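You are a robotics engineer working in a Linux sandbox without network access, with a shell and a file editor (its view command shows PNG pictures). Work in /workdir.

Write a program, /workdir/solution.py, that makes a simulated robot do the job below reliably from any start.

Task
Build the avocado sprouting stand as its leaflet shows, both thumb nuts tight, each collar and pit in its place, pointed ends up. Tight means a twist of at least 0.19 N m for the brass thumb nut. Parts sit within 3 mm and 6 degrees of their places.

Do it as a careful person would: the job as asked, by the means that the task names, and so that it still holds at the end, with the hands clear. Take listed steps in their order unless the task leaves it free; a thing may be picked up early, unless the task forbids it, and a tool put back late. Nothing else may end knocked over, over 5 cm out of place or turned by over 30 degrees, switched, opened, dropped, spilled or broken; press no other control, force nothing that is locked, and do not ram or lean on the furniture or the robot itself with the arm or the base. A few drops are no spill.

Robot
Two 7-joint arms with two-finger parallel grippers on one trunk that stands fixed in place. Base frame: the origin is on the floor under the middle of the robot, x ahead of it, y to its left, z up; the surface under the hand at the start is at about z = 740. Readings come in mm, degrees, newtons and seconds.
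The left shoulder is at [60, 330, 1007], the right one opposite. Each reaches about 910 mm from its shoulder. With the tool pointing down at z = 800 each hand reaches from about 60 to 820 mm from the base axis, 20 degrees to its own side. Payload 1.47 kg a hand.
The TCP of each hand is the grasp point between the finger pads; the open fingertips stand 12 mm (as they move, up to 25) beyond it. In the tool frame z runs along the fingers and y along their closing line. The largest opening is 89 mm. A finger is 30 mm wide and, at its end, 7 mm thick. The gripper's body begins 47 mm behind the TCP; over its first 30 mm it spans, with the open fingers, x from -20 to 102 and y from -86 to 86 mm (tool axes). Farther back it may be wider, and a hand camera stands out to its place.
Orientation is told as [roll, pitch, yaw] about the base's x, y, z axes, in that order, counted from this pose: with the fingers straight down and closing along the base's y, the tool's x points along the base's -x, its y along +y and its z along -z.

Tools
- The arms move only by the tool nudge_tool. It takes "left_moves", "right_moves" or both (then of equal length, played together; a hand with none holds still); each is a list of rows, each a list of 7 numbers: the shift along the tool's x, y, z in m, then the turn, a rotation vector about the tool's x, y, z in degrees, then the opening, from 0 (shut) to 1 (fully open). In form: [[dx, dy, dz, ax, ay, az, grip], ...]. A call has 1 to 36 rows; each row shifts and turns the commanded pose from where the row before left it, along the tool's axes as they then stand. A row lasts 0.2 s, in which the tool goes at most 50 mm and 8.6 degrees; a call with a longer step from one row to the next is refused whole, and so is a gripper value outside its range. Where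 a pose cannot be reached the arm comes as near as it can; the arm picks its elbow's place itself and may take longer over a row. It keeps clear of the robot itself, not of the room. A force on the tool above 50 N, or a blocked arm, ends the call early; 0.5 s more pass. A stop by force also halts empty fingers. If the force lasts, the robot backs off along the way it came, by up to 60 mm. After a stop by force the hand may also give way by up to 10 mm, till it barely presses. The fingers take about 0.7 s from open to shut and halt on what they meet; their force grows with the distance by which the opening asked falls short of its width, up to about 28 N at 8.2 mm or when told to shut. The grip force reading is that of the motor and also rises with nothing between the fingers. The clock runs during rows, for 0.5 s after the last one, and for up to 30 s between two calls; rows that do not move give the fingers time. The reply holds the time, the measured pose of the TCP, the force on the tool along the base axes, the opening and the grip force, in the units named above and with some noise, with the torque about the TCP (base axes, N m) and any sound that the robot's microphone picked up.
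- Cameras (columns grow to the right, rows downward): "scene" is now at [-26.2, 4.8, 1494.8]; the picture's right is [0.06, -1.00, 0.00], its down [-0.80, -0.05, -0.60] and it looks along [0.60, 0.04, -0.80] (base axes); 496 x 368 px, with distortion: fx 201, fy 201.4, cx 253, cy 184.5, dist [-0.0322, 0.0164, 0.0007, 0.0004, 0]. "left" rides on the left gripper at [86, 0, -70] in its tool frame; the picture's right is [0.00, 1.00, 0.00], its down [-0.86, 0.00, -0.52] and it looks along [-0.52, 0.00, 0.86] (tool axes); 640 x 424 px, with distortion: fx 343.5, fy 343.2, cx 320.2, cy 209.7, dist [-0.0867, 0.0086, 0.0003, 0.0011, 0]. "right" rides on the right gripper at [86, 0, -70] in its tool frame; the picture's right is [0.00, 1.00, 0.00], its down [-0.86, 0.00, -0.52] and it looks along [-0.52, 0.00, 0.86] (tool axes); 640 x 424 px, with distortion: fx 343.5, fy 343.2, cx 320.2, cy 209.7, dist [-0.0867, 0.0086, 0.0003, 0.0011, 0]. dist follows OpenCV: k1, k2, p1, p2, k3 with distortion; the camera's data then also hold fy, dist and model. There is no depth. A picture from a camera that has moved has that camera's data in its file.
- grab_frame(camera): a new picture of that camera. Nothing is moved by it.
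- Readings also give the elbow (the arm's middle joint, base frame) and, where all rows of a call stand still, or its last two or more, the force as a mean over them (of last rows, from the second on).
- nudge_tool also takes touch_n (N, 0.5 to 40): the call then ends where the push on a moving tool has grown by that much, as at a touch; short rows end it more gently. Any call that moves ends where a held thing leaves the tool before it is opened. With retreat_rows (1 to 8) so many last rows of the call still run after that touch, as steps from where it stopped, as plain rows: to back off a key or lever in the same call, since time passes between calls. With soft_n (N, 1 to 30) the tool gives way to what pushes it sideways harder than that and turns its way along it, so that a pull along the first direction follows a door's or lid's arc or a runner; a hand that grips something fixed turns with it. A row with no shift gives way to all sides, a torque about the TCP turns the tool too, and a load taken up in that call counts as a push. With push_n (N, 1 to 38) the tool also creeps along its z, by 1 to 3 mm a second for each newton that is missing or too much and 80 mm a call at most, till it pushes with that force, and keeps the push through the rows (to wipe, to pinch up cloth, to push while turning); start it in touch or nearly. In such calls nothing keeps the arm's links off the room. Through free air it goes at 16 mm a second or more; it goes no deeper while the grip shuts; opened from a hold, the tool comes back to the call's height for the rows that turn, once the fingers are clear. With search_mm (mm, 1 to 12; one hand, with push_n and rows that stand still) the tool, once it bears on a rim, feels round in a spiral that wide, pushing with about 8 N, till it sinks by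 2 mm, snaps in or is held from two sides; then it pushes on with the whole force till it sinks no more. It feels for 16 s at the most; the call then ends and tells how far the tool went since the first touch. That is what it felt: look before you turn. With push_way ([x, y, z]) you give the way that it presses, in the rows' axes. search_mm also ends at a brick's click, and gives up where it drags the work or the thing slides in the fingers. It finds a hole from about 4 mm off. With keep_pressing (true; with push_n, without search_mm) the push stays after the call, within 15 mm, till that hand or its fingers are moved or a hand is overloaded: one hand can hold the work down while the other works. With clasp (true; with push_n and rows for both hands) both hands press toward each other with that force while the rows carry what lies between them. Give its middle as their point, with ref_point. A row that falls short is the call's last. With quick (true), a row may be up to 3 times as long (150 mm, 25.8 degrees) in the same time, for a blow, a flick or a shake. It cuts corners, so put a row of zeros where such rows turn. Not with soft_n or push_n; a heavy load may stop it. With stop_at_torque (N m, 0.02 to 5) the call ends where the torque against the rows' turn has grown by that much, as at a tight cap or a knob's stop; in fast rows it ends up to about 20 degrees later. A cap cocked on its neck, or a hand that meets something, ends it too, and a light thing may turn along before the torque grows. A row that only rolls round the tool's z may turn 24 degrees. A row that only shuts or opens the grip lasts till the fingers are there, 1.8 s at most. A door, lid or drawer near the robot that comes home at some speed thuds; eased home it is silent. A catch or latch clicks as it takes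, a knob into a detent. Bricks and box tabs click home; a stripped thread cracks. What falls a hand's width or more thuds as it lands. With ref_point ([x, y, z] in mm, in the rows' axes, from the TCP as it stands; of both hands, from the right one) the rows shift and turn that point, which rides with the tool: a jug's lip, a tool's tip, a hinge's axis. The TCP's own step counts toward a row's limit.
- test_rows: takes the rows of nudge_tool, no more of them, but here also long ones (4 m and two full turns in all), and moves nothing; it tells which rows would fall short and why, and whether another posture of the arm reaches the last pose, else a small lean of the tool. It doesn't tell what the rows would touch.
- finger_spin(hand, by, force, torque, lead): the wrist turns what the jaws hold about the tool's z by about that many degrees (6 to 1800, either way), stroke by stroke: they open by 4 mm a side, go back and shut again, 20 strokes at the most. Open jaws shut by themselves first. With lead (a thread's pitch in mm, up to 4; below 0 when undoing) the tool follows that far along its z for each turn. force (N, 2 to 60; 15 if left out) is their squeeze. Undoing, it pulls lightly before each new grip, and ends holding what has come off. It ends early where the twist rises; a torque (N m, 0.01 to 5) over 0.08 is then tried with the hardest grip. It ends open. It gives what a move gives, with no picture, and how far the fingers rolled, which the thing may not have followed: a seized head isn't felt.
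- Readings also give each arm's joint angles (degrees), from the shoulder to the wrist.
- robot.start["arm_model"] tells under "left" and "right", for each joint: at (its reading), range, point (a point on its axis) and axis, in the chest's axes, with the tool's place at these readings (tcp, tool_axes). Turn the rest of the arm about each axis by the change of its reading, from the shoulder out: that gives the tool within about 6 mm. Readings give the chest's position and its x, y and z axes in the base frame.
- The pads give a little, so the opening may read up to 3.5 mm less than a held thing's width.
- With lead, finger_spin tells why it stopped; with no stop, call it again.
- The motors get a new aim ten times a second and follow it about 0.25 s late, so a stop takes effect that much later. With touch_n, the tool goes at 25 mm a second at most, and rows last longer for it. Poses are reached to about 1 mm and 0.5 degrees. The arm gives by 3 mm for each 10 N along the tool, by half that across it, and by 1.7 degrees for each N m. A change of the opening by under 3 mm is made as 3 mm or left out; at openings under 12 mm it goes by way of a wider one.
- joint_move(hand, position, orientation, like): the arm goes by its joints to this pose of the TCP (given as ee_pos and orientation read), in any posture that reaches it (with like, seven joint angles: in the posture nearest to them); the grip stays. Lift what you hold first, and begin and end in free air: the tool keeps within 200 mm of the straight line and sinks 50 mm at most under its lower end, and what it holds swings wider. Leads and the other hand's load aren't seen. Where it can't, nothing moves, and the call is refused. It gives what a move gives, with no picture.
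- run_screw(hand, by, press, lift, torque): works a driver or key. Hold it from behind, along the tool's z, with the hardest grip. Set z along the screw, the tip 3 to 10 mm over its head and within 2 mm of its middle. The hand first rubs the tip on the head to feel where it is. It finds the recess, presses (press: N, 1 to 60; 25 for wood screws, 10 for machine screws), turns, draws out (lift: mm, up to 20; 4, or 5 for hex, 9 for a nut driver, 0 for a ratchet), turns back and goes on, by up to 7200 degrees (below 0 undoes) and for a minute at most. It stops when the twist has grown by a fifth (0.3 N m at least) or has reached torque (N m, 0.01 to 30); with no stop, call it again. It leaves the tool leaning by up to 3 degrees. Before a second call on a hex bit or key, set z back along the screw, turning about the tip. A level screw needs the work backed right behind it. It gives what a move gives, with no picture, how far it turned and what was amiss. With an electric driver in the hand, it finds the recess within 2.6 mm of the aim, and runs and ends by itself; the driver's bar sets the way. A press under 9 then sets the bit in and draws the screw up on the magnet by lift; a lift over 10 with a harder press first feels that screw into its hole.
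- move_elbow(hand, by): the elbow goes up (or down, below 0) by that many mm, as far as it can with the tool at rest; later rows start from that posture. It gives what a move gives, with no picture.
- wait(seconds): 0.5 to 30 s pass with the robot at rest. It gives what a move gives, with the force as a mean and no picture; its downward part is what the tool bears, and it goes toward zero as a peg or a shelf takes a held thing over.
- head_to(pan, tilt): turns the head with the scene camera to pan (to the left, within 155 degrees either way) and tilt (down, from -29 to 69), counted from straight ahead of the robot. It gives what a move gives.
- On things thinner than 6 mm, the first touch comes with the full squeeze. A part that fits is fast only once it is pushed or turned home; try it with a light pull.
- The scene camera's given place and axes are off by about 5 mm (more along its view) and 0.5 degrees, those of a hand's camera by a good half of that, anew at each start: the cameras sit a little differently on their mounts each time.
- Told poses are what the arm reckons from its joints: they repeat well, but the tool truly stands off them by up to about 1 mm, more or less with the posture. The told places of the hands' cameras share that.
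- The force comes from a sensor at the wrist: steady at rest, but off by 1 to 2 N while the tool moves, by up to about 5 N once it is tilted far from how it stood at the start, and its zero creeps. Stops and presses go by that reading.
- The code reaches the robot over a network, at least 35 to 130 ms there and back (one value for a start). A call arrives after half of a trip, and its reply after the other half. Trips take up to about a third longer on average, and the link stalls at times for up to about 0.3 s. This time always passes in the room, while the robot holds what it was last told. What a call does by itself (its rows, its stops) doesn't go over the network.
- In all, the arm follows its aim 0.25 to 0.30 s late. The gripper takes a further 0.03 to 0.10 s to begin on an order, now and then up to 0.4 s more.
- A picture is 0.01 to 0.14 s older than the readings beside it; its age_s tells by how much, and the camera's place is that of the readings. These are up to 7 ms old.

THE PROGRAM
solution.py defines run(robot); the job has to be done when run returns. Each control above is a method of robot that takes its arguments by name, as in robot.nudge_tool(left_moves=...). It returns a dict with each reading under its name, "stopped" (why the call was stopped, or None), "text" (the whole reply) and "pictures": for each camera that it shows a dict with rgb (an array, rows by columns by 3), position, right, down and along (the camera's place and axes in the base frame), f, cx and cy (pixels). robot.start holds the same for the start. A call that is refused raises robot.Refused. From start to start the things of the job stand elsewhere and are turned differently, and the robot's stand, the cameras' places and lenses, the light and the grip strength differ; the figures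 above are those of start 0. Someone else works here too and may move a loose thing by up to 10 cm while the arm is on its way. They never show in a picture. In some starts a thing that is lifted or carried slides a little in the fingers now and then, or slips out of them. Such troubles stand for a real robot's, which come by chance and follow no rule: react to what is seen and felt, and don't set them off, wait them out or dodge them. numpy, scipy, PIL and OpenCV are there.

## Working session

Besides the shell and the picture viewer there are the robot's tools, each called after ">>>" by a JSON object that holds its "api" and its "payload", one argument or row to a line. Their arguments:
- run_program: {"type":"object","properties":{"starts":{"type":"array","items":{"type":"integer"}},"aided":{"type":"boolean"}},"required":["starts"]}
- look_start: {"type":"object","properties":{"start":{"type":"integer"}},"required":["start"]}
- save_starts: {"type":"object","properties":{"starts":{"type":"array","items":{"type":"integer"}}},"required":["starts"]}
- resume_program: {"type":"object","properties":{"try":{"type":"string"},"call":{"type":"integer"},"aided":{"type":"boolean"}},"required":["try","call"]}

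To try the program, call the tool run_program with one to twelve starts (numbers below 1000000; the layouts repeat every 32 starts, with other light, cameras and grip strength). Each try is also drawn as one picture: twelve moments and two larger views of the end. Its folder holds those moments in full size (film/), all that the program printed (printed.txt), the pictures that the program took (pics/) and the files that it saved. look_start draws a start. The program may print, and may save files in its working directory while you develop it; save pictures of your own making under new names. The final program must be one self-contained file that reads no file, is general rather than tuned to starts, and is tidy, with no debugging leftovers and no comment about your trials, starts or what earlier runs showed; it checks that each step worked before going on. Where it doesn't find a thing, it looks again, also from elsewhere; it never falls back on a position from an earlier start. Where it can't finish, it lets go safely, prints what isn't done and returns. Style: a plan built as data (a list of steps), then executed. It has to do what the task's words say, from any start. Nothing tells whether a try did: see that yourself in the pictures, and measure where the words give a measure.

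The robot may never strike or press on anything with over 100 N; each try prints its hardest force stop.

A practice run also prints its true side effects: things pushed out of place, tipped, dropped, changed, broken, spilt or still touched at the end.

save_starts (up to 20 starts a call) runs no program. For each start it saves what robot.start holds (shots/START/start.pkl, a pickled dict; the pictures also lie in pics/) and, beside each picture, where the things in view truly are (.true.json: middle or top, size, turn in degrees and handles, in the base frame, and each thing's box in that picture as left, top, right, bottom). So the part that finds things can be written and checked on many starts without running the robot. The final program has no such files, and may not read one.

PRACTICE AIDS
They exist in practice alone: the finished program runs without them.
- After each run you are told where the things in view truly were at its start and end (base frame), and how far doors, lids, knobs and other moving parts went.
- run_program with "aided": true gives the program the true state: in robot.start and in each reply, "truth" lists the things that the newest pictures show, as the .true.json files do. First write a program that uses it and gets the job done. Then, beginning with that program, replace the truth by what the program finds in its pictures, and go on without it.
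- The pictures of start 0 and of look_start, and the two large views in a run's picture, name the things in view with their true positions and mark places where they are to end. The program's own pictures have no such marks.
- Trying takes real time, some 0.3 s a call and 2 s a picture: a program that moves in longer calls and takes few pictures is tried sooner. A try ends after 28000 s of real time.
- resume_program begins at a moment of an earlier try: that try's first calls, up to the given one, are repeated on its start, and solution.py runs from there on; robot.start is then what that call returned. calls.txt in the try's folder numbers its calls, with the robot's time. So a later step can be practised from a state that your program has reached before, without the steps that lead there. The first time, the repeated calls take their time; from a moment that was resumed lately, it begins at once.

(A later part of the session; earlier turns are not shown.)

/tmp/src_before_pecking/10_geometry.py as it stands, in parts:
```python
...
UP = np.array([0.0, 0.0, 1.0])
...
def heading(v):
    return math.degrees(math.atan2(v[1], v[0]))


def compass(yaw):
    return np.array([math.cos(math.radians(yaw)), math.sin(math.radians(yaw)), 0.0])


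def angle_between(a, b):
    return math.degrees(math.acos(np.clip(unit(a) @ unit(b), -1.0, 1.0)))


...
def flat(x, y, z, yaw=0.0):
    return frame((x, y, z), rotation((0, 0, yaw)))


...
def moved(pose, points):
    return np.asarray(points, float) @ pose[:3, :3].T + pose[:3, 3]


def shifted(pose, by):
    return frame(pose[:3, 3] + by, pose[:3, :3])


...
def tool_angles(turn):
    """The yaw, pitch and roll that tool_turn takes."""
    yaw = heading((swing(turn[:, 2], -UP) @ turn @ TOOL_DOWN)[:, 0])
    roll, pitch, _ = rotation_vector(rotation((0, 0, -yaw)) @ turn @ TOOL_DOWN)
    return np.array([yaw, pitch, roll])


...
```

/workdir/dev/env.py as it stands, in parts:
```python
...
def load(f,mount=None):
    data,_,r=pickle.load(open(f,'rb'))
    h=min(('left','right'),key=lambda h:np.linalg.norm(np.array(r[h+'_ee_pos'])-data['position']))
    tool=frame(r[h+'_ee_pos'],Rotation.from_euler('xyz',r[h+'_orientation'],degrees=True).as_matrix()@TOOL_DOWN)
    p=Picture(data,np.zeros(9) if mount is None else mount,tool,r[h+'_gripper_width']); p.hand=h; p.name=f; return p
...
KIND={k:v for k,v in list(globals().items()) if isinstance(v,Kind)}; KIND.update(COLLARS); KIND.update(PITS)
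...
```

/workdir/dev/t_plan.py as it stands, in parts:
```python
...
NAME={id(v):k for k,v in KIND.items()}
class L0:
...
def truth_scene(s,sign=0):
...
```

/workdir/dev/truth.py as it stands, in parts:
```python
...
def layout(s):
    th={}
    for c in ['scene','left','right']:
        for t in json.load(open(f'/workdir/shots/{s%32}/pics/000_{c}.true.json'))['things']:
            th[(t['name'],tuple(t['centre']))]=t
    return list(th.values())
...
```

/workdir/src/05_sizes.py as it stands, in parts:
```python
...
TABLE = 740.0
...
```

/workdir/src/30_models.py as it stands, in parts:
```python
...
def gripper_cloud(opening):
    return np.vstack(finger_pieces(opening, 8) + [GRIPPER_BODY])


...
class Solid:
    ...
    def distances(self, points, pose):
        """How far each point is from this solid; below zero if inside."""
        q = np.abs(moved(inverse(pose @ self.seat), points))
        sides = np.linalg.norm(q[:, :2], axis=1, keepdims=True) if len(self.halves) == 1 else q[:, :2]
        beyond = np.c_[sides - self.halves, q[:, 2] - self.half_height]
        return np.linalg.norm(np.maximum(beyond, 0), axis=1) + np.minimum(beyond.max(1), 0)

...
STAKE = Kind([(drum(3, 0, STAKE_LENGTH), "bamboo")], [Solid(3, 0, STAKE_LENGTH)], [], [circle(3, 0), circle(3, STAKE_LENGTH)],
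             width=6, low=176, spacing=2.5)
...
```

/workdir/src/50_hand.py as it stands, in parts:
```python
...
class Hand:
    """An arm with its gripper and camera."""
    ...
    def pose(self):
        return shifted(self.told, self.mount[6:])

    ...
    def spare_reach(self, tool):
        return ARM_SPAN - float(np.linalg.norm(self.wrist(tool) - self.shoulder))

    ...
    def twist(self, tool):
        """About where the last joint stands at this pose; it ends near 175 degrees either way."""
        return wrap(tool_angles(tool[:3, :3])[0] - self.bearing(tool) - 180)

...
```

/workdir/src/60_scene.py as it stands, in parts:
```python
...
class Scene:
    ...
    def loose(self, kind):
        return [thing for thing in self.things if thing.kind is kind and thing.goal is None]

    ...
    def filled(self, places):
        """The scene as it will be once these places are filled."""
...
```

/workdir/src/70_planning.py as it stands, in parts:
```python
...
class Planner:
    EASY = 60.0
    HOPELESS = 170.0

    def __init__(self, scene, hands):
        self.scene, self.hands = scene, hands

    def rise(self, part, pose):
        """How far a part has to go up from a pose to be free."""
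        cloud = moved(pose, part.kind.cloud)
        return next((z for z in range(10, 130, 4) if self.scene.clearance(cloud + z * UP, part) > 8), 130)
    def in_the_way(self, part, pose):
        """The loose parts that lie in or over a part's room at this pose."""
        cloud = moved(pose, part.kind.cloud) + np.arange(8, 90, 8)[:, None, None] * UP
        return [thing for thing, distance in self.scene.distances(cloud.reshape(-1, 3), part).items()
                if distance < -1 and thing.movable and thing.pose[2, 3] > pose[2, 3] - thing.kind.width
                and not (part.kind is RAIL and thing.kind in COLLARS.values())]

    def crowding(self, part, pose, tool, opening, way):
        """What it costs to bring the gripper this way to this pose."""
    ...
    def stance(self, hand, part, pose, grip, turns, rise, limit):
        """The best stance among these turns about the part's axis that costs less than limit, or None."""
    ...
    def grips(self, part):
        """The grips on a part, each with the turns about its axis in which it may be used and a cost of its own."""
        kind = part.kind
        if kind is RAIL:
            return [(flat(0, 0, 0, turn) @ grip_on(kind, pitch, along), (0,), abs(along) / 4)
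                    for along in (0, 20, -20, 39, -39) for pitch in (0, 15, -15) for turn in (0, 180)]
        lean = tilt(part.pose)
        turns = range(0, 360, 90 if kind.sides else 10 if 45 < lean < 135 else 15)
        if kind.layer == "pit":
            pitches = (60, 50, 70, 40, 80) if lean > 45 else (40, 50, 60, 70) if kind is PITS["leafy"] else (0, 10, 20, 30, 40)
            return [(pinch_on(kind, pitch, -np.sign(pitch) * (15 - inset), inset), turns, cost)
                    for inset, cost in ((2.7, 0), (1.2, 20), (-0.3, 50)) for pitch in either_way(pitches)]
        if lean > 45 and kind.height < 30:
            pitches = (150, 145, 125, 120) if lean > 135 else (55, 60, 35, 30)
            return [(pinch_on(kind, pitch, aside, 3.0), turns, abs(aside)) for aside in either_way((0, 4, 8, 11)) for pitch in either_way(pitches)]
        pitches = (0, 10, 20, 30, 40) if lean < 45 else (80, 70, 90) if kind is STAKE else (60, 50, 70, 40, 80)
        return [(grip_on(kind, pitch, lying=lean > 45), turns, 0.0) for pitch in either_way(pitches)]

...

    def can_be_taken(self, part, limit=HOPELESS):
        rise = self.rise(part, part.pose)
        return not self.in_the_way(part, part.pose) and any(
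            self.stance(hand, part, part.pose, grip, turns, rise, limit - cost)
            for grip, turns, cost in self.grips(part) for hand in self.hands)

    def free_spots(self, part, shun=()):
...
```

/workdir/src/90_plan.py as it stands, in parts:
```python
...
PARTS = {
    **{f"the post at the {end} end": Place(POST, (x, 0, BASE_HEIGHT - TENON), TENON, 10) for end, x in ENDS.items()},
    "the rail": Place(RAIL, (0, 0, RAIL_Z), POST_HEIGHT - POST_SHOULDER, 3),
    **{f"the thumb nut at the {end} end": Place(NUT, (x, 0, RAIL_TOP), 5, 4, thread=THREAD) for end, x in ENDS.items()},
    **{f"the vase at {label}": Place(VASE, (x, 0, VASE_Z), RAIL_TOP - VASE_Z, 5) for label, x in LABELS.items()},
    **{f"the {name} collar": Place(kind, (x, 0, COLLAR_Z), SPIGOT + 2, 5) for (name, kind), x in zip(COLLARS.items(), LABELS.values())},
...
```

```bash
cd /workdir && cat dev/t_plan.py dev/env.py dev/tail.py dev/build.sh dev/resume.py dev/sum.py; cat /tmp/p0.txt /tmp/p1.txt | cut -c1-260 | tail -70
```

```text
# t_plan.py layouts.. : plan whole job on truth scenes (both leafy directions)
exec(open('/workdir/dev/env.py').read())
NAME={id(v):k for k,v in KIND.items()}
class L0:
    reply={f'{h}_{k}':v for h,sg in(('left',1),('right',-1)) for k,v in (('ee_pos',[412,330*sg,1046]),('orientation',[0,31,180]),('gripper_width',88.8))}
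def truth_scene(s,sign=0):
    L=layout(s); S=Scene(); S.table=np.array([[235,-590],[1000,-590],[1000,650],[235,650]],np.float32)
    for t in L:
        n=t['name']; x,y,z=t['centre']; F=flat(x,y,TABLE,t['yaw'])
        if n=='sprouting stand base': S.base=S.add(BASE,F)
        elif n=='stand post': S.add(POST,shifted(F,5*UP))
        elif n=='vase rail': S.add(RAIL,shifted(F,(z-744.5+1)*UP))
        elif n=='glass vase': S.add(VASE,F)
        elif 'collar' in n: S.add(COLLARS[n.split()[0]],F)
        elif 'nut' in n: S.add(NUT,F)
        elif n=='rail rest': S.add(REST,F)
        elif n.startswith('bare'):
            R=S.add(RACK,F@frame((10,0,0))).pose
            for k,nm in((PITS['bare'],'bare'),(PITS['sprouted'],'sprouted'),(STAKE,'stake')): S.add(k,R@frame(RACK_SEATS[nm]))
        elif n.startswith('leafy'):
            d=compass(t['yaw']+180*sign); S.add(PITS['leafy'],frame(np.array([x,y,max(z,757.5)])-41*d,swing(UP,d)))
    P=[p.pose for p in S.loose(POST)]
    if len(P)==2: S.add(HOLDER,flat(*(P[0]+P[1])[:2,3]/2,TABLE,heading(P[1][:3,3]-P[0][:3,3])))
    for y in (0,60,120,180,-60,-120):
        T=flat(798,S.base.pose[1,3]+y,TABLE,-90)
        if S.clearance(moved(T,LEAFLET.cloud)+[0,0,10])>2: S.add(LEAFLET,T); break
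    return S
def desc(m): return f"{NAME[id(m.part.kind)][:4]}{'' if m.final else '>T'}:{m.hand.name[0]}{tool_angles(m.pick.tool[:3,:3])[1]:.0f}/{tool_angles(m.place.tool[:3,:3])[1]:.0f}c{m.cost:.0f}"
def do(PL,m):
    h=m.hand; h.aim=shifted(m.pick.tool,PL.rise(m.part,m.part.pose)*UP); h.part=m.part; h.hold=inverse(m.grip); h.asked=m.part.kind.width; L0.reply[h.name+'_gripper_width']=h.asked
    try: PL.route(h,shifted(m.place.tool,PL.rise(m.part,m.goal)*UP)); r=''
    except Trouble: r='NOROUTE'
    h.part=None; m.part.pose=m.goal; return r
def plan(S,first=0,last=99,room=True,verbose=False):
    PL=Planner(S,[Hand(L0,'left',1),Hand(L0,'right',-1)]); out=[]; places=list(PARTS.values()); t0=time.time(); slow=0
    for _ in range(4*room):
        m=PL.room_making(places)
        if not m: break
        out.append('ROOM '+desc(m)+do(PL,m))
    for pl in places[first:last]:
        if not S.loose(pl.kind): out.append('no'+NAME[id(pl.kind)]); S.add(pl.kind,S.base.pose@pl.goal).goal=pl.goal; continue
        for _ in range(5):
            t1=time.time(); m=PL.next_move(S.loose(pl.kind),S.base.pose@pl.goal,pl.kind is NUT); slow=max(slow,time.time()-t1)
            if not m: out.append('FAIL '+NAME[id(pl.kind)]); p=S.loose(pl.kind)[0]; p.pose=S.base.pose@pl.goal; p.goal=pl.goal; break
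            r=do(PL,m)
            if verbose or r or m.cost>45 or not m.final and m.part.kind is not NUT: out.append(desc(m)+r)
            if m.final: m.part.goal=pl.goal; break
            if tilt(m.goal)>45 and m.part.kind.height<30 or m.goal[2,3]>745 and m.part.kind.stands: m.part.pose=shifted(m.goal,-TURNING_ROOM*UP)
        else: out.append('LOOP')
    return ' '.join(out)+' [%.0fs max %.0f]'%(time.time()-t0,slow)
if __name__=='__main__':
  for s in map(int,sys.argv[1:]):
    for sign in (0,1):
        S=truth_scene(s,sign); lf=S.loose(PITS['leafy'])
        if lf and S.clearance(moved(lf[0].pose,lf[0].kind.cloud[:-25])+[0,0,12],lf[0])<-4: continue
        if lf or not sign: print(s,sign,plan(S),flush=True)
import sys,glob,pickle,os,time,json
sys.path.insert(0,'/workdir/dev')
for _f in sorted(glob.glob('/workdir/src/*.py')): exec(compile(open(_f).read(),_f,'exec'))
from truth import layout,named
np.set_printoptions(precision=2,suppress=True,linewidth=200)
def load(f,mount=None):
    data,_,r=pickle.load(open(f,'rb'))
    h=min(('left','right'),key=lambda h:np.linalg.norm(np.array(r[h+'_ee_pos'])-data['position']))
    tool=frame(r[h+'_ee_pos'],Rotation.from_euler('xyz',r[h+'_orientation'],degrees=True).as_matrix()@TOOL_DOWN)
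    p=Picture(data,np.zeros(9) if mount is None else mount,tool,r[h+'_gripper_width']); p.hand=h; p.name=f; return p
def draw(p,pose,edges,matches=None,scale=2,im=None):
    if im is None: im=cv2.resize(p.rgb[:,:,::-1].copy(),None,fx=scale,fy=scale,interpolation=cv2.INTER_CUBIC)
    f=lambda u:(int((u[0]+.5)*scale),int((u[1]+.5)*scale))
    for e in edges:
        for u in p.pixels(moved(pose,e.points)): cv2.circle(im,f(np.clip(u,-5000,5000)),1,(0,255,0),-1)
    if matches is not None:
        for u in matches.targets: cv2.circle(im,f(u),1,(0,0,255),-1)
    return im
def tile(ims,cols,out='/workdir/pics/m.png'):
    H=max(i.shape[0] for i in ims);W=max(i.shape[1] for i in ims)
    ims=[np.pad(i,((0,H-i.shape[0]),(0,W-i.shape[1]),(0,0))) for i in ims]
    while len(ims)%cols: ims.append(np.zeros_like(ims[0]))
    cv2.imwrite(out,np.vstack([np.hstack(ims[i:i+cols]) for i in range(0,len(ims),cols)]))
def dd(s): return f'/workdir/runs/007_start33' if s==33 else f'/workdir/runs/008_start{s}'
SURV=(33,34,35,39,41,42,48,50,55)
def survey(s,cal=False,names=('near','far','midfar','midnear')):
    C=pickle.load(open('/workdir/dev/cal.pkl','rb')); out=[]
    for h in ('left','right'):
        m=np.r_[C[(s,h)][0],0,0,0] if cal else np.zeros(9)
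        out+=[load(f'{dd(s)}/{h}_{n}.pkl',m) for n in names if os.path.exists(f'{dd(s)}/{h}_{n}.pkl')]
    return out
KIND={k:v for k,v in list(globals().items()) if isinstance(v,Kind)}; KIND.update(COLLARS); KIND.update(PITS)
def lp(run,n):
    d=pickle.load(open(glob.glob(f'/workdir/runs/{run}*/p{n:03d}.pkl')[0],'rb')); T=d['told']
    p=Picture(dict(rgb=d['rgb'],right=T[:3,0],down=T[:3,1],along=T[:3,2],position=T[:3,3],f=d['focal'][0],fy=d['focal'][1],cx=d['centre'][0],cy=d['centre'][1],dist=d['distortion']),d['mount'],d['told_tool'],d['opening'])
    p.truth=d.get('truth'); p.truth=p.truth['things'] if isinstance(p.truth,dict) else p.truth; p.call=d.get('call'); p.held=d['held']; p.things=d['things']; p.n=n; p.hand=d['hand']; return p
def six(T): return np.r_[T[:3,3],rotation_vector(T[:3,:3])]

def scene_of(p):
    S=Scene()
    for n,T,g in p.things:
        t=S.add(KIND[n],T); t.goal=g; t.name=n
        if n=='BASE': S.base=t
    return S
def pics(run): return sorted(int(f[-7:-4]) for f in glob.glob(glob.glob(f'/workdir/runs/{run}*')[0]+'/p[0-9]*.pkl'))


# ======== development only
import pickle, time, traceback
_LOG=open('log.txt','w')
def log(*a): print(*a,file=_LOG,flush=True)
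np.set_printoptions(precision=1,suppress=True,linewidth=200)
NAME={id(v):k for k,v in list(globals().items()) if isinstance(v,Kind)}; NAME.update({id(v):k for d in (COLLARS,PITS) for k,v in d.items()})
_N={'call':0,'pic':0,'B':None}
def six(T): return np.r_[T[:3,3],rotation_vector(T[:3,:3])]
_call=Link.call
def call(self,control,**a):
    r=_call(self,control,**a); _N['call']+=1
    h=a.get('hand') or ('left' if 'left_moves' in a else 'right')
    o={k:(np.round(v,2).tolist() if k=='push_way' else v) for k,v in a.items() if 'moves' not in k and k not in('hand','like','position','orientation')}
    hand=[x for x in _N['B'].hands if x.name==h][0]
    log(f"  #{_N['call']} t{r['time_s']:.0f} {h[0]} {control[:6]} n{len(a.get(h+'_moves',[]))} {o or ''} p{hand.pose[:3,3]} a{tool_angles(hand.pose[:3,:3])} F{np.array(r[h+'_ft_force'])} w{r[h+'_gripper_width']}",('STOP '+str(r['stopped']).replace('the force on the tool changed by as much as was asked','touch').split('; the commanded')[0].replace('stopped in ','').replace(' (left hand)','').replace(' (right hand)','')) if r['stopped'] else '', 'q%s'%np.array(r[h+'_joint angles']).round().astype(int) if len(a.get(h+'_moves',[]))>7 else '')
    if control=='finger_spin' and not _N.get('fs'): _N['fs']=1; log(r['text'].replace('\n',' | '), [k for k in r if not k.startswith(('left','right'))])
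    extra=[l for l in r['text'].split('\n') if not l.startswith(('left_','right_','time_s','chest','head'))and l.strip()]
    if extra and ('push_n' in a or control=='finger_spin' or any('sound' in l or 'hear' in l for l in extra)): log('      ',' | '.join(extra)[:500], 'M',r[h+'_moment'])
    return r
Link.call=call
_picture=Hand.picture
def picture(self):
    p=_picture(self); _N['call']+=1; _N['pic']+=1; p.n=_N['pic']
    pickle.dump(dict(rgb=p.rgb,told=p.told,told_tool=p.told_tool,focal=p.focal,centre=p.centre,distortion=p.distortion,mount=p.mount.copy(),opening=p.opening,hand=self.name,
        truth=_N.get('truth'),call=_N['call'],held=(NAME[id(self.part.kind)],self.hold) if self.part else None,things=[(NAME[id(t.kind)],t.pose,t.goal) for t in _N['B'].scene.things]),open('p%03d.pkl'%p.n,'wb'))
    return p
Hand.picture=picture
_grab=None
def _wrap(cls,name,before=None,after=None):
    f=getattr(cls,name)
    def g(self,*a,**k):
        if before: before(self,*a,**k)
        r=f(self,*a,**k)
        if after: after(self,r,*a,**k)
        return r
    setattr(cls,name,g)
def _spy(s,r):
    _N['B']=s; g=r.grab_frame
    def grab(**k):
        x=g(**k); _N['truth']=x.get('truth'); return x
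    try: r.grab_frame=grab
    except Exception as e: log('nospy',e)
_wrap(Builder,'__init__',before=_spy)
_KIND={NAME[id(v)]:v for v in [*[v for v in list(globals().values()) if isinstance(v,Kind)],*COLLARS.values(),*PITS.values()]}
def _dump(b,st):
    i=list(PARTS.values()).index(st); _N['step']=i; log('STEP',i,list(PARTS)[i],'t%.1f'%b.link.reply['time_s'],'cpu %.0f'%time.process_time())
    th=[(NAME[id(t.kind)],{k:v for k,v in vars(t).items() if k not in('kind','bounded','boxes')}) for t in b.scene.things]
    pickle.dump(dict(t=b.link.reply['time_s'],things=th,table=b.scene.table,hands=[dict(mount=h.mount,seats=h.seats,aim=h.aim,asked=h.asked) for h in b.hands]),open('s%02d.pkl'%i,'wb'))
def _load(b,blob):
    import base64
    d=pickle.loads(base64.b64decode(blob)); b.scene.table=d['table']; _N['on']=True
    for n,v in d['things']:
        t=b.scene.add(_KIND[n],v['pose']); vars(t).update(v)
        if n=='BASE': b.scene.base=t
    for h,v in zip(b.hands,d['hands']): vars(h).update(v)
_wrap(Builder,'build_in',before=_dump)
_wrap(Scene,'take_stock',before=lambda s,*a,**k:_N.update(on=False),after=lambda s,r,*a,**k:(_N.update(on=True),log('STOCK',[(NAME[id(t.kind)],*t.pose[:3,3].round().astype(int).tolist()) for t in s.things if t.goal is None],[h.mount for h in _N['B'].hands])))
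_wrap(Builder,'lower',before=lambda s,h,t,*d,**k:(_N.update(pk=0),log('    home',(t@inverse(h.hold))[:3,3])),after=lambda s,r,h,t,*d,**k:log('LOWER',NAME[id(h.part.kind)],r,'pecks',_N['pk'],(h.pose@h.hold-t)[:3,3],'tilt %.1f'%angle_between((h.pose@h.hold)[:3,2],t[:3,2])))
_np=next_peck
def next_peck(m): _N['pk']+=1; return _np(m)
_wrap(Builder,'sits_right',after=lambda s,r,p,P:log('SITS',NAME[id(p.kind)],bool(r),len(P),(p.pose-s.scene.base.pose@p.goal)[:3,3],'tilt %.1f'%tilt(p.pose)))
_wrap(Builder,'examine',after=lambda s,r,p:log('EXAMINED',NAME[id(p.kind)],p in s.scene.things,p.pose[:3,3],p.pose[:3,2]))
def _lf(tag):
    def f(v,r,kind,pose,*a,**k):
        if _N.get('on') and len(v.pictures)<=3:
            c=(0,0,kind.low); log(f"    {tag} {NAME[id(kind)]} p{[p.n for p in v.pictures]} ag{r[1]:.2f} at{r[0][:3,3]} d{moved(r[0],c)-moved(pose,c)} r{rotation_vector(r[0][:3,:3]@pose[:3,:3].T)}")
    return f
_wrap(Views,'study',after=_lf('study')); _wrap(Views,'measure',after=lambda v,r,k,*a:_lf('meas')(v,r,k,*a) if k in(BASE,STAND) else None)
_wrap(Builder,'measure_hold',after=lambda s,r,h,p,*a:log(f"    hold p{p.n} {a} ag{r[1]:.2f}",as_six(inverse(h.pad())@r[0]@inverse(h.hold)@h.pad())))
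_wrap(Planner,'next_move',after=lambda s,m,*a:log(f"  MOVE {NAME[id(m.part.kind)]} {m.part.pose[:3,3]} {m.hand.name} final={m.final} to {m.goal[:3,3]} cost {m.cost:.0f}",*[f'{tool_angles(x.tool[:3,:3]).round()} c{x.cost:.0f}' for x in (m.pick,m.place)]))
_init=Trouble.__init__
def _ti(self,*a): log('TROUBLE',*a); _init(self,*a)
Trouble.__init__=_ti
PLAN[:]=[(n,(lambda b,*x,f=a.__name__:getattr(b,f)(*x)),x) for n,a,x in PLAN]
_run=run
def run(robot):
    try: _run(robot); log('END t%.0f cpu %.0f pics %d'%(_N['B'].link.reply['time_s'],time.process_time(),_N['pic']))
    except Exception:
        log(traceback.format_exc()); print(traceback.format_exc()[-90:])
    try:
        r=robot.grab_frame(camera='scene'); th=r.get('truth')
        if th:
            th=th['things'] if isinstance(th,dict) else th
            pickle.dump(th,open('truth_end.pkl','wb'))
    except Exception as e: log('notruth',e)
#!/bin/bash
# build.sh [dev [extra python]]
cd /workdir; python - "$@" <<'P'
import glob,sys
parts=[open(f).read().strip('\n') for f in sorted(glob.glob('src/*.py'))]
s=parts[0]+'\n\n'+'\n\n\n'.join(parts[1:])+'\n'
if len(sys.argv)>1: s+=open('dev/tail.py').read()+'\n'+'\n'.join(sys.argv[2:])+'\n'
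compile(s,'solution.py','exec'); open('solution.py','w').write(s); print(len(s.splitlines()),'lines')
P
# resume.py RUN step [laststep] [extra py] -> builds solution.py, prints try/call
import sys,glob,pickle,base64,subprocess,os
run=glob.glob(f'/workdir/runs/{sys.argv[1]}*')[0]; i=int(sys.argv[2]); j=int(sys.argv[3]) if len(sys.argv)>3 else 99
raw=open(f'{run}/s{i:02d}.pkl','rb').read(); t=pickle.loads(raw)['t']
rows=[l.split() for l in open(run+'/calls.txt') if l[0].isdigit()]
n=[int(r[0]) for r in rows if abs(float(r[1])-t)<0.051 and r[3] not in('grab_frame','test_rows')]
x=f"Builder.survey=lambda b:_load(b,{base64.b64encode(raw)!r})\nPLAN[1:]=PLAN[{i+1}:{j+2}]\n"+"\n".join(sys.argv[4:])
subprocess.run(['/workdir/dev/build.sh','dev',x]); print('try',os.path.basename(run),'call',n)
# sum.py RUNPREFIX [-v] -> compact summary of each run
import sys,glob,re,pickle,os,numpy as np
for d in sorted(glob.glob(f'/workdir/runs/{sys.argv[1]}*'),key=lambda d:int(d.split('start')[-1])):
    L=open(d+'/log.txt').read().split('\n'); s=int(d.split('start')[-1])
    pk=[f"{l.split()[1][:4]}{l.split()[4]}{'' if l.split()[2]=='True' else '!'}" for l in L if l.startswith('LOWER') and l.split()[4]!='0']
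    step=None; tr=[]
    for l in L:
        if l.startswith('STEP'): step=l.split()[1]
        if l.startswith('TROUBLE'): tr.append(f"{step}:{l[8:].replace('the ','')[:34]}")
        if l.startswith('SITS') and 'False' in l: tr.append(f"{step}:sits{l.split()[3]}")
        if l.startswith('Traceback'): tr.append('CRASH')
        if 'final=False' in l: tr.append(f"{step}:relay {l.split()[1]}")
    end=[l for l in L if l.startswith('END')]
    print(f"== {os.path.basename(d)} L{s%32} step{step}",end[0] if end else '', open(d+'/printed.txt').read().strip()[:60].replace('\n',' | '),'\n   pecks',' '.join(pk),'\n   ','; '.join(tr))
    if os.path.exists(d+'/truth_end.pkl'):
        th=pickle.load(open(d+'/truth_end.pkl','rb')); b=[t for t in th if t['name']=='sprouting stand base']
        if b:
            a=np.radians(b[0]['yaw']); R=np.array([[np.cos(a),np.sin(a)],[-np.sin(a),np.cos(a)]]); out=[]
            for t in th:
                if any(k in t['name'] for k in('avocado','stake')) and 'rack' not in t['name']:
                    q=R@(np.array(t['centre'][:2])-b[0]['centre'][:2]); out.append(f"{t['name'].split()[0][:5]}({q[0]:.0f},{q[1]:.0f},{t['centre'][2]:.0f})t{t['tilt']}")
            print('   ',' '.join(out))
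0 0 FAIL yellow leaf:r-30/60c61 [12s max 9]
0 1 FAIL white leaf:r-30/60c60 [11s max 8]
2 0 ROOM yell>T:r30/30c60 leaf>T:l10/10c26 leaf:r-30/60c59 [7s max 1]
6 1 FAIL leafy [4s max 1]
10 0 FAIL leafy [3s max 1]
10 1 FAIL leafy [3s max 1]
12 0 leaf>T:r-10/-10c81 leaf:r-30/60c58 FAIL STAKE [61s max 50]
12 1 leaf:r30/-60c62 FAIL STAKE [68s max 54]
16 0 leaf:r20/-70c72 [16s max 12]
16 1 FAIL leafy [6s max 1]
22 1 leaf:r20/-70c71 [15s max 11]
24 0 leaf:r30/-60c65 [18s max 13]
24 1 leaf:r-30/60c62 [18s max 13]
26 0 leaf:r-30/60c57 [7s max 1]
26 1 leaf:r30/-60c59 [6s max 1]
28 0 FAIL leafy [6s max 1]
28 1 ROOM leaf>T:r10/10c88 leaf:r-30/60c59 [16s max 1]
30 0 FAIL NUT whit>T:r20/20c38 bare:r40/40c49 spro:r30/30c79 leaf:l30/-60c66 FAIL STAKE [293s max 225]
30 1 FAIL NUT whit>T:r20/20c38 bare:r40/40c49 spro:r30/30c79 leaf:r20/-70c82 FAIL STAKE [235s max 175]
1 0 FAIL leafy [4s max 1]
1 1 leaf:l20/-70c86 [13s max 9]
3 0 ROOM leaf>T:l10/10c128 leaf:r-30/60c58 FAIL STAKE [58s max 46]
3 1 ROOM leaf>T:l10/10c92 leaf:r-30/60c58 FAIL STAKE [72s max 57]
5 0 leaf>T:r-10/-10c83 leaf:r-30/60c58 [20s max 13]
5 1 leaf:r-30/60c62 [17s max 12]
11 0 leaf:r20/-70c67 [17s max 12]
11 1 FAIL RAIL leaf:r-20/70c65 [19s max 14]
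17 1 FAIL leafy [6s max 1]
19 0 FAIL leafy [6s max 2]
19 1 leaf:r20/-70c73 [17s max 12]
23 0 FAIL yellow leaf:l20/-70c75 FAIL STAKE [103s max 73]
23 1 ROOM leaf>T:r10/10c79 leaf:r30/-60c60 FAIL STAKE [71s max 54]
25 0 ROOM leaf>T:r10/10c82 leaf:r30/-60c59 [11s max 1]
27 0 whit>T:r10/10c53 leaf:r30/-60c62 FAIL STAKE [60s max 47]
27 1 whit>T:r10/10c53 leaf>T:r-10/-10c81 leaf:r-30/60c58 FAIL STAKE [61s max 46]
29 0 leaf:r20/-70c78 [12s max 8]
```

View /workdir/start0/pics/000_scene.png

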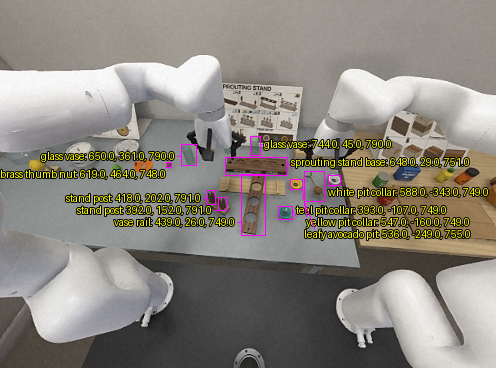

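```bash
cd /workdir && cat > dev/t_why.py <<'E'
import sys; A=sys.argv[1:]; sys.argv=['x']; __name__='m'
exec(open('/workdir/dev/t_plan.py').read())
import collections
def why(PL,part,pose,top=4):
    rise=PL.rise(part,pose); print('rise',rise,'inway',[NAME[id(t.kind)] for t in PL.in_the_way(part,pose)],'at',pose[:3,3])
    rows=[]; S=PL.scene; nre=0
    for grip,turns,cost in PL.grips(part):
        for h in PL.hands:
            for turn in turns:
                tool=pose@flat(0,0,0,turn)@grip; sl=angle_between(tool[:3,2],-UP)
                if sl>82: continue
                sp,tw=h.spare_reach(shifted(tool,rise*UP)),abs(h.twist(tool))
                if sp<-25 or tw>(150 if sl<25 else 110): continue
                for way in (UP,-tool[:3,2]):
                    pts=moved(tool,gripper_cloud(round(part.kind.width+12)))+np.array([0,12,30,60])[:,None,None]*way
                    d={NAME[id(t.kind)]:round(v,1) for t,v in S.distances(pts.reshape(-1,3),part,12.).items() if v<12}; d['table']=round(pts[0,:,2].min()-TABLE,1)
                    rows.append((min(min(d.values()),sp-4),h.name,tool_angles(tool[:3,:3]).round(),round(sp),round(tw),cost,way[2]==1,d,round(PL.crowding(part,pose,tool,part.kind.width+12,way),0) if min(d.values())>0 else None))
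    rows.sort(key=lambda r:-r[0])
    for r in rows[:top]: print('  ',r)
s,sign,name=int(A[0]),int(A[1]),A[2]
S=truth_scene(s,sign); PL=Planner(S,[Hand(L0,'left',1),Hand(L0,'right',-1)]); places=list(PARTS.values())
i=[k for k,p in enumerate(places) if p.kind is KIND[name]][int(A[3]) if len(A)>3 else 0]
print('base',S.base.pose[:3,3],heading(S.base.pose[:,0]))
for upto in ((0,i) if name=='leafy' else (i,)):
  with S.filled(places[:upto]):
    part=S.loose(KIND[name])[0]; why(PL,part,part.pose)
    if upto==i and name!='leafy': why(PL,part,S.base.pose@places[i].goal)
E
for a in "12 0 STAKE" "30 0 STAKE" "6 1 leafy" "10 0 leafy" "0 0 yellow"; do echo "## $a"; python dev/t_why.py $a; done 2>&1 | cut -c1-220
```

```text
## 12 0 STAKE
base [682.  60. 740.] -79.0
rise 50 inway [] at [ 739.35 -395.94  752.  ]
   (166.20772627315307, 'right', array([167.,  40.,  -0.]), 170, 10, 0.0, np.True_, {'table': np.float64(188.9)}, 0)
   (166.20772627315307, 'right', array([167.,  40.,  -0.]), 170, 10, 0.0, np.False_, {'table': np.float64(188.9)}, 0)
   (166.17157192772999, 'right', array([-178.,   40.,   -0.]), 170, 10, 0.0, np.True_, {'table': np.float64(188.9)}, 0)
   (166.17157192772999, 'right', array([-178.,   40.,   -0.]), 170, 10, 0.0, np.False_, {'table': np.float64(188.9)}, 0)
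rise 94 inway [] at [710.06  25.72 746.  ]
   (7.0, 'left', array([101.,  30.,   0.]), 27, 63, 0.0, np.False_, {'leafy': 7.0, 'table': np.float64(183.0)}, 4.0)
   (6.9, 'left', array([101.,  40.,  -0.]), 52, 66, 0.0, np.False_, {'leafy': 6.9, 'table': np.float64(182.9)}, 4.0)
   (5.7551392161061585, 'left', array([86., 40.,  0.]), 10, 82, 0.0, np.False_, {'leafy': 9.6, 'table': np.float64(182.9)}, 1.0)
   (5.7551392161061585, 'left', array([-94., -40.,  -0.]), 10, 98, 0.0, np.False_, {'leafy': 9.6, 'table': np.float64(182.9)}, 1.0)
## 30 0 STAKE
base [716. 125. 740.] -97.0
rise 50 inway [] at [ 751.35 -297.94  752.  ]
   (158.5775130028175, 'right', array([-178.,   40.,   -0.]), 163, 1, 0.0, np.True_, {'table': np.float64(188.9)}, 0)
   (158.5775130028175, 'right', array([-178.,   40.,   -0.]), 163, 1, 0.0, np.False_, {'table': np.float64(188.9)}, 0)
   (152.99607774208118, 'right', array([-163.,   40.,    0.]), 157, 19, 0.0, np.True_, {'table': np.float64(188.9)}, 0)
   (152.99607774208118, 'right', array([-163.,   40.,    0.]), 157, 19, 0.0, np.False_, {'table': np.float64(188.9)}, 0)
rise 94 inway [] at [732.09  83.73 746.  ]
   (4.5, 'left', array([98., 40., -0.]), 32, 75, 0.0, np.False_, {'leafy': 4.5, 'table': np.float64(182.9)}, 8.0)
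   (4.5, 'left', array([-82., -40.,   0.]), 32, 105, 0.0, np.False_, {'leafy': 4.5, 'table': np.float64(182.9)}, 8.0)
   (4.3, 'left', array([98., 30.,  0.]), 13, 72, 0.0, np.False_, {'leafy': 4.3, 'table': np.float64(183.0)}, 9.0)
   (4.3, 'left', array([-82., -30.,   0.]), 13, 108, 0.0, np.False_, {'leafy': 4.3, 'table': np.float64(183.0)}, 9.0)
## 6 1 leafy
base [642.  -5. 740.] -91.0
rise 26 inway [] at [ 684.4  -101.61  757.5 ]
   (np.float64(-3.0), 'left', array([-168.,   -9.,   35.]), 10, 34, 50, np.True_, {'BASE': 9.3, 'table': np.float64(-3.0)}, None)
   (np.float64(-3.0), 'left', array([-168.,   -9.,   35.]), 10, 34, 50, np.False_, {'BASE': 9.3, 'table': np.float64(-3.0)}, None)
   (np.float64(-4.0), 'left', array([-168.,   -9.,   35.]), 11, 34, 20, np.True_, {'BASE': 7.8, 'table': np.float64(-4.0)}, None)
   (np.float64(-4.0), 'left', array([-168.,   -9.,   35.]), 11, 34, 20, np.False_, {'BASE': 7.8, 'table': np.float64(-4.0)}, None)
rise 122 inway [] at [ 684.4  -101.61  757.5 ]
   (-3.1, 'left', array([-168.,   -9.,   35.]), 6, 34, 50, np.True_, {'BASE': 9.3, 'RAIL': -2.3, 'VASE': -2.5, 'teal': -3.1, 'yellow': 7.5, 'sprouted': -1.5, 'table': np.float64(-3.0)}, None)
   (np.float64(-4.0), 'left', array([-168.,   -9.,   35.]), 7, 34, 20, np.True_, {'BASE': 7.8, 'RAIL': -3.8, 'VASE': 11.0, 'teal': -2.1, 'yellow': 5.7, 'sprouted': -3.1, 'table': np.float64(-4.0)}, None)
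   (-4.1, 'left', array([-168.,   -9.,   35.]), 7, 34, 20, np.False_, {'BASE': 7.8, 'RAIL': -2.8, 'VASE': 11.0, 'teal': -4.1, 'yellow': 5.7, 'sprouted': -3.1, 'table': np.float64(-4.0)}, None)
   (-4.9, 'left', array([-168.,   -9.,   35.]), 6, 34, 50, np.False_, {'BASE': 9.3, 'RAIL': -2.1, 'VASE': -2.5, 'teal': -4.9, 'yellow': 7.5, 'sprouted': -1.5, 'table': np.float64(-3.0)}, None)
## 10 0 leafy
base [646.  40. 740.] -90.0
rise 10 inway [] at [ 913.33 -141.26  761.  ]
rise 10 inway [] at [ 913.33 -141.26  761.  ]
## 0 0 yellow
base [648.  29. 740.] -89.0
rise 42 inway ['leafy'] at [ 547. -160.  740.]
   (np.float64(7.6), 'left', array([6., 0., 0.]), 32, 129, 0.0, np.True_, {'leafy': 9.8, 'table': np.float64(7.6)}, 3.0)
   (np.float64(7.6), 'left', array([6., 0., 0.]), 32, 129, 0.0, np.False_, {'leafy': 9.8, 'table': np.float64(7.6)}, 3.0)
   (np.float64(7.6), 'left', array([21.,  0.,  0.]), 32, 114, 0.0, np.True_, {'table': np.float64(7.6)}, 0)
   (np.float64(7.6), 'left', array([21.,  0.,  0.]), 32, 114, 0.0, np.False_, {'table': np.float64(7.6)}, 0)
rise 18 inway [] at [649.36 -48.99 848.  ]
   (11.3, 'left', array([76., 10., -0.]), 24, 75, 0.0, np.True_, {'VASE': 11.3, 'table': np.float64(115.6)}, 0.0)
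   (11.3, 'left', array([76., 10., -0.]), 24, 75, 0.0, np.False_, {'VASE': 11.3, 'table': np.float64(115.6)}, 0.0)
   (11.3, 'left', array([91., 10., -0.]), 34, 59, 0.0, np.True_, {'VASE': 11.3, 'table': np.float64(115.6)}, 0.0)
   (11.3, 'left', array([91., 10., -0.]), 34, 59, 0.0, np.False_, {'VASE': 11.3, 'table': np.float64(115.6)}, 0.0)
```

```bash
cd /workdir && cat dev/crop.py dev/truth.py; python - <<'E'
import sys; sys.path.insert(0,'dev')
from truth import layout
for s in range(32):
    L=layout(s); b=[t for t in L if t['name']=='sprouting stand base'][0]; l=[t for t in L if t['name'].startswith('leafy')]
    print(s,b['centre'],b['yaw'],[(t['centre'],t['yaw'],t['size'],t.get('tilt')) for t in l])
E
ls runs
```

```text
# crop.py RUN cols half scale n:x,y,z ... [-o]  -> crops around a 3D point (last point is reused)
exec(open('/workdir/dev/env.py').read())
a=[x for x in sys.argv[1:] if x!='-o']; ims=[]; half=float(a[2]); size=int(a[3]); r=a[0]
for it in a[4:]:
    if '/' in it: r,it=it.split('/')
    n=it.split(':')[0]
    if ':' in it: pt=np.array(it.split(':')[1].split(','),float)
    p=lp(r,int(n)); u=p.pixels(pt); sc=size/2/(half*p.focal[0]/((pt-p.eye)@p.pose[:3,2]))
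    M=np.array([[sc,0,size/2-sc*u[0]],[0,sc,size/2-sc*u[1]]]); im=cv2.warpAffine(p.rgb[:,:,::-1].copy(),M,(size,size),flags=cv2.INTER_CUBIC)
    if '-o' in sys.argv:
        for nm,T in [(t[0],t[1]) for t in p.things]:
            if np.linalg.norm(moved(T,KIND[nm].cloud)-pt,axis=1).min()>25: continue
            for e in KIND[nm].all_edges(p,T):
                for v in p.pixels(moved(T,e.points)):
                    v=np.round(M@[*v,1]).astype(int)
                    if 0<=v[0]<size and 0<=v[1]<size: im[v[1],v[0]]=(0,255,0)
    cv2.putText(im,n,(4,16),0,.5,(0,0,255),1); ims.append(im)
tile(ims,int(a[1]))
import json,numpy as np
def layout(s):
    th={}
    for c in ['scene','left','right']:
        for t in json.load(open(f'/workdir/shots/{s%32}/pics/000_{c}.true.json'))['things']:
            th[(t['name'],tuple(t['centre']))]=t
    return list(th.values())
def named(L,key): return [t for t in L if key in t['name']]
0 [648.0, 29.0, 751.0] -89.0 [([536.0, -249.0, 755.0], 111.0, [40.0, 35.0, 158.0], 93)]
1 [634.0, 4.0, 751.0] -91.0 [([764.0, 116.0, 755.0], 2.0, [40.0, 35.0, 158.0], 93)]
2 [649.0, -10.0, 751.0] -89.0 [([499.0, -266.0, 758.0], 141.0, [40.0, 35.0, 158.0], 93)]
3 [646.0, 90.0, 751.0] -90.0 [([728.0, 155.0, 764.0], 69.0, [40.0, 35.0, 158.0], 90)]
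4 [637.0, 16.0, 751.0] -87.0 [([789.0, -207.0, 755.0], -159.0, [40.0, 35.0, 158.0], 93)]
5 [634.0, 2.0, 751.0] -88.0 [([568.0, -183.0, 758.0], 82.0, [40.0, 35.0, 158.0], 89)]
6 [642.0, -5.0, 751.0] -91.0 [([724.0, -91.0, 757.0], -165.0, [40.0, 35.0, 158.0], 91)]
7 [630.0, -124.0, 751.0] -90.0 [([788.0, -446.0, 755.0], 10.0, [40.0, 35.0, 158.0], 93)]
8 [654.0, -18.0, 751.0] -95.0 [([787.0, -478.0, 755.0], -33.0, [40.0, 35.0, 158.0], 93)]
9 [646.0, 40.0, 751.0] -90.0 [([686.0, -237.0, 758.0], -162.0, [40.0, 35.0, 158.0], 94)]
10 [646.0, 40.0, 751.0] -90.0 [([938.0, -174.0, 761.0], -53.0, [40.0, 35.0, 158.0], 87)]
11 [646.0, 26.0, 751.0] -90.0 [([440.0, -227.0, 755.0], -123.0, [40.0, 35.0, 158.0], 93)]
12 [682.0, 60.0, 751.0] -79.0 [([609.0, -202.0, 755.0], 1.0, [40.0, 35.0, 158.0], 93)]
13 [659.0, 6.0, 751.0] -83.0 [([740.0, -57.0, 755.0], 173.0, [40.0, 35.0, 158.0], 93)]
14 [634.0, -69.0, 751.0] -86.0 [([696.0, -290.0, 757.0], -7.0, [40.0, 35.0, 158.0], 91)]
15 [672.0, -27.0, 751.0] -96.0 [([796.0, -283.0, 758.0], 175.0, [40.0, 35.0, 158.0], 89)]
16 [646.0, -110.0, 751.0] -90.0 [([817.0, -417.0, 755.0], -154.0, [40.0, 35.0, 158.0], 93)]
17 [625.0, -55.0, 751.0] -90.0 [([720.0, -79.0, 755.0], -174.0, [40.0, 35.0, 158.0], 93)]
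18 [653.0, -33.0, 751.0] 86.0 [([640.0, -326.0, 755.0], -174.0, [40.0, 35.0, 158.0], 93)]
19 [637.0, -4.0, 751.0] -89.0 [([838.0, -272.0, 755.0], -36.0, [40.0, 35.0, 158.0], 93)]
20 [643.0, -40.0, 751.0] -85.0 [([666.0, -426.0, 753.0], -2.0, [40.0, 35.0, 158.0], 101)]
21 [634.0, 31.0, 751.0] -90.0 [([665.0, -311.0, 758.0], -18.0, [40.0, 35.0, 158.0], 88)]
22 [642.0, 65.0, 751.0] -95.0 [([835.0, -231.0, 755.0], -25.0, [40.0, 35.0, 158.0], 93)]
23 [636.0, 91.0, 751.0] -91.0 [([561.0, -92.0, 757.0], 79.0, [40.0, 35.0, 158.0], 89)]
24 [646.0, 40.0, 751.0] -90.0 [([428.0, -45.0, 755.0], -168.0, [40.0, 35.0, 158.0], 93)]
25 [646.0, -10.0, 751.0] -90.0 [([656.0, -213.0, 755.0], 135.0, [40.0, 35.0, 158.0], 93)]
26 [658.0, -45.0, 751.0] -99.0 [([395.0, -235.0, 758.0], 29.0, [40.0, 35.0, 158.0], 93)]
27 [646.0, 90.0, 751.0] -90.0 [([621.0, -228.0, 757.0], -161.0, [40.0, 35.0, 158.0], 91)]
28 [634.0, 32.0, 751.0] -89.0 [([750.0, -36.0, 755.0], 13.0, [40.0, 35.0, 158.0], 93)]
29 [629.0, -12.0, 751.0] -90.0 [([824.0, -327.0, 755.0], -150.0, [40.0, 35.0, 158.0], 93)]
30 [716.0, 125.0, 751.0] -97.0 [([637.0, -85.0, 755.0], 168.0, [40.0, 35.0, 158.0], 93)]
31 [646.0, 190.0, 751.0] -90.0 [([829.0, -214.0, 755.0], 8.0, [40.0, 35.0, 158.0], 93)]
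002_start1
004_start1
005_start1
006_start1
007_start33
007_start34
008_start34
008_start35
008_start39
008_start41
008_start42
008_start48
008_start50
008_start55
009_start1
010_start1
010_start2
011_start2
012_start2
012_start4
012_start5
013_start5
014_start64
014_start67
014_start70
014_start71
```

```bash
cd /workdir && python dev/crop.py 014_start70 3 130 420 6:715,-91,757 7 8 -o; python - <<'E'
exec(open('/workdir/dev/env.py').read())
d=pickle.load(open('/workdir/runs/014_start70/s00.pkl','rb'))
for n,v in d['things']:
    if n in('leafy','BASE','LEAFLET'): print(n,v['pose'][:3,3],v['pose'][:3,2],v['pose'][:3,0])
print(d['table'].round())
E
```

```text
LEAFLET [810.26 -25.57 740.19] [ 0. -0.  1.] [-0.03 -1.   -0.  ]
BASE [642.1   -5.49 740.  ] [0. 0. 1.] [-0.02 -1.    0.  ]
leafy [ 737.41 -130.04  757.11] [-0.27  0.96 -0.01] [ 0.   -0.01 -1.  ]
[[1009.   36.]
 [1003.  600.]
 [ 988.  621.]
 [ 967.  645.]
 [ 955.  657.]
 [ 274.  657.]
 [ 259.  642.]
 [ 250.  468.]
 [ 250. -426.]
 [ 262. -438.]
 [ 835. -441.]
 [ 982. -435.]
 [ 994. -423.]
 [1009.  -90.]]
```

View /workdir/pics/m.png

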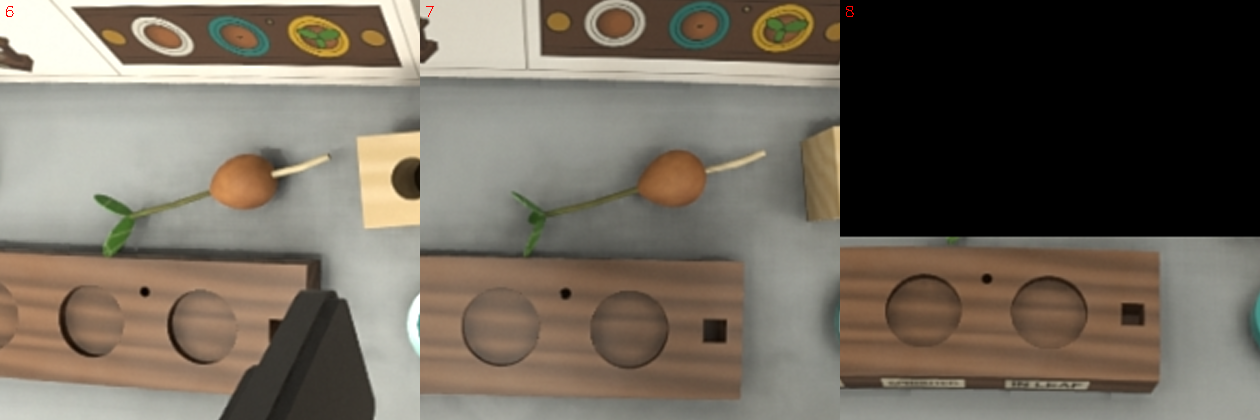

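```bash
cd /workdir && python - <<'E'
import re
s=open('dev/t_plan.py').read()
s=s.replace("compass(t['yaw']+180*sign)","compass(t['yaw']-90+180*sign)")
open('dev/t_plan.py','w').write(s)
s=open('src/70_planning.py').read()
s=s.replace("""        pitches = (0, 10, 20, 30, 40) if lean < 45 else (80, 70, 90) if kind is STAKE else (60, 50, 70, 40, 80)
""","""        pitches = (0, 10, 20, 30, 40) if lean < 45 else (60, 50, 70, 40, 80)
        if kind is STAKE:
            pitches = range(0, 71, 10) if lean < 45 else (80, 70, 90)
""")
s=s.replace("""    def can_be_taken(self, part, limit=HOPELESS):
        rise = self.rise(part, part.pose)
        return not self.in_the_way(part, part.pose) and any(
            self.stance(hand, part, part.pose, grip, turns, rise, limit - cost)
            for grip, turns, cost in self.grips(part) for hand in self.hands)
""","""    def can_be_taken(self, part, limit=HOPELESS):
        rise = self.rise(part, part.pose)
        return not self.in_the_way(part, part.pose) and any(
            self.stance(hand, part, part.pose, grip, turns, rise, limit - cost)
            for grip, turns, cost in self.grips(part) for hand in self.hands)
""")
s=s.replace("    EASY = 60.0\n","    EASY = 70.0\n")
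open('src/70_planning.py','w').write(s)
E
(timeout 560 python dev/t_plan.py $(seq 0 2 31) > /tmp/p0.txt 2>&1 &) ; timeout 560 python dev/t_plan.py $(seq 1 2 31) > /tmp/p1.txt 2>&1; sleep 15; cat /tmp/p0.txt /tmp/p1.txt | sort -n | cut -c1-200
```

```text
0 0 leaf:r-30/60c59 [4s max 1]
0 1 leaf:r30/-60c61 [4s max 1]
1 0 leaf>T:l-10/-10c88 leaf:l-30/60c58 [14s max 9]
1 1 ROOM leaf>T:l10/10c172 leaf:r-30/60c58 [16s max 1]
2 0 ROOM yell>T:r30/30c61 leaf:r-30/60c58 [6s max 1]
2 1 ROOM yell>T:r30/30c61 leaf:r30/-60c60 [5s max 1]
3 0 FAIL VASE FAIL leafy STAK:l60/60c61 [5s max 1]
4 0 FAIL leafy [9s max 3]
5 0 leaf>T:r-10/-10c84 leaf:r-30/60c58 [14s max 9]
5 1 leaf>T:l-10/-10c43 leaf:l-30/60c58 [5s max 1]
6 0 ROOM leaf>T:r-10/-10c96 leaf:r-30/60c57 [13s max 1]
6 1 ROOM leaf>T:r-10/-10c163 leaf:r-30/60c57 [15s max 1]
7 0 FAIL leafy [5s max 1]
7 1 FAIL leafy [7s max 3]
8 0 FAIL leafy [6s max 3]
8 1 FAIL leafy [5s max 1]
9 0 FAIL leafy [14s max 4]
10 0 FAIL leafy [4s max 1]
10 1 FAIL leafy [4s max 1]
11 0 leaf:r20/-70c68 [5s max 1]
11 1 leaf:r-20/70c65 [4s max 1]
12 0 leaf:r-30/60c61 STAK:r60/60c76 [56s max 52]
12 1 leaf:r-30/60c61 STAK:r60/60c76 [56s max 52]
13 0 FAIL leafy [7s max 2]
13 1 FAIL leafy [7s max 2]
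14 0 NUT>T:r20/20c70 FAIL leafy [9s max 2]
14 1 NUT>T:r20/20c70 FAIL leafy [10s max 3]
15 0 FAIL leafy [7s max 2]
15 1 FAIL leafy [5s max 2]
16 0 leaf:r20/-70c95 [15s max 10]
16 1 FAIL leafy [5s max 1]
17 0 ROOM leaf>T:r10/10c92 leaf:l30/-60c60 [12s max 1]
17 1 leaf:r-20/70c93 [15s max 11]
18 0 leaf:r-20/70c75 [13s max 10]
18 1 leaf:r-20/70c79 [13s max 9]
19 0 leaf>T:r-10/-10c131 leaf:r-30/60c58 [17s max 12]
19 1 FAIL leafy [5s max 1]
20 0 NUT>T:l10/10c64 leaf>T:r10/10c91 leaf:r30/-60c59 [15s max 10]
20 1 NUT>T:l10/10c64 leaf>T:r10/10c88 leaf:r30/-60c59 [15s max 10]
21 0 FAIL white FAIL leafy [8s max 4]
22 0 FAIL leafy [4s max 1]
22 1 FAIL leafy [4s max 1]
23 0 FAIL yellow leaf>T:r-10/-10c83 leaf:r-30/60c58 STAK:l60/60c70 [74s max 60]
23 1 ROOM leaf>T:r10/10c78 leaf:r30/-60c60 STAK:l60/60c70 [69s max 57]
24 0 leaf:r-30/60c63 [5s max 1]
24 1 leaf:l-30/60c63 [5s max 1]
25 0 leaf>T:r-10/-10c97 leaf:r-30/60c58 [14s max 9]
25 1 leaf:r-20/70c71 [14s max 10]
26 0 leaf:r-30/60c58 [4s max 1]
26 1 leaf:r-30/60c59 [5s max 1]
27 0 whit>T:r10/10c53 leaf>T:r-10/-10c28 leaf:r-30/60c58 STAK:l70/70c86 [63s max 58]
27 1 whit>T:r10/10c53 leaf:r-30/60c61 STAK:l70/70c86 [63s max 58]
28 0 leaf:r20/-70c96 [13s max 10]
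28 1 ROOM leaf>T:r-10/-10c93 leaf:r-30/60c59 [12s max 1]
29 0 leaf:r30/-60c89 [14s max 10]
29 1 FAIL leafy [5s max 1]
```

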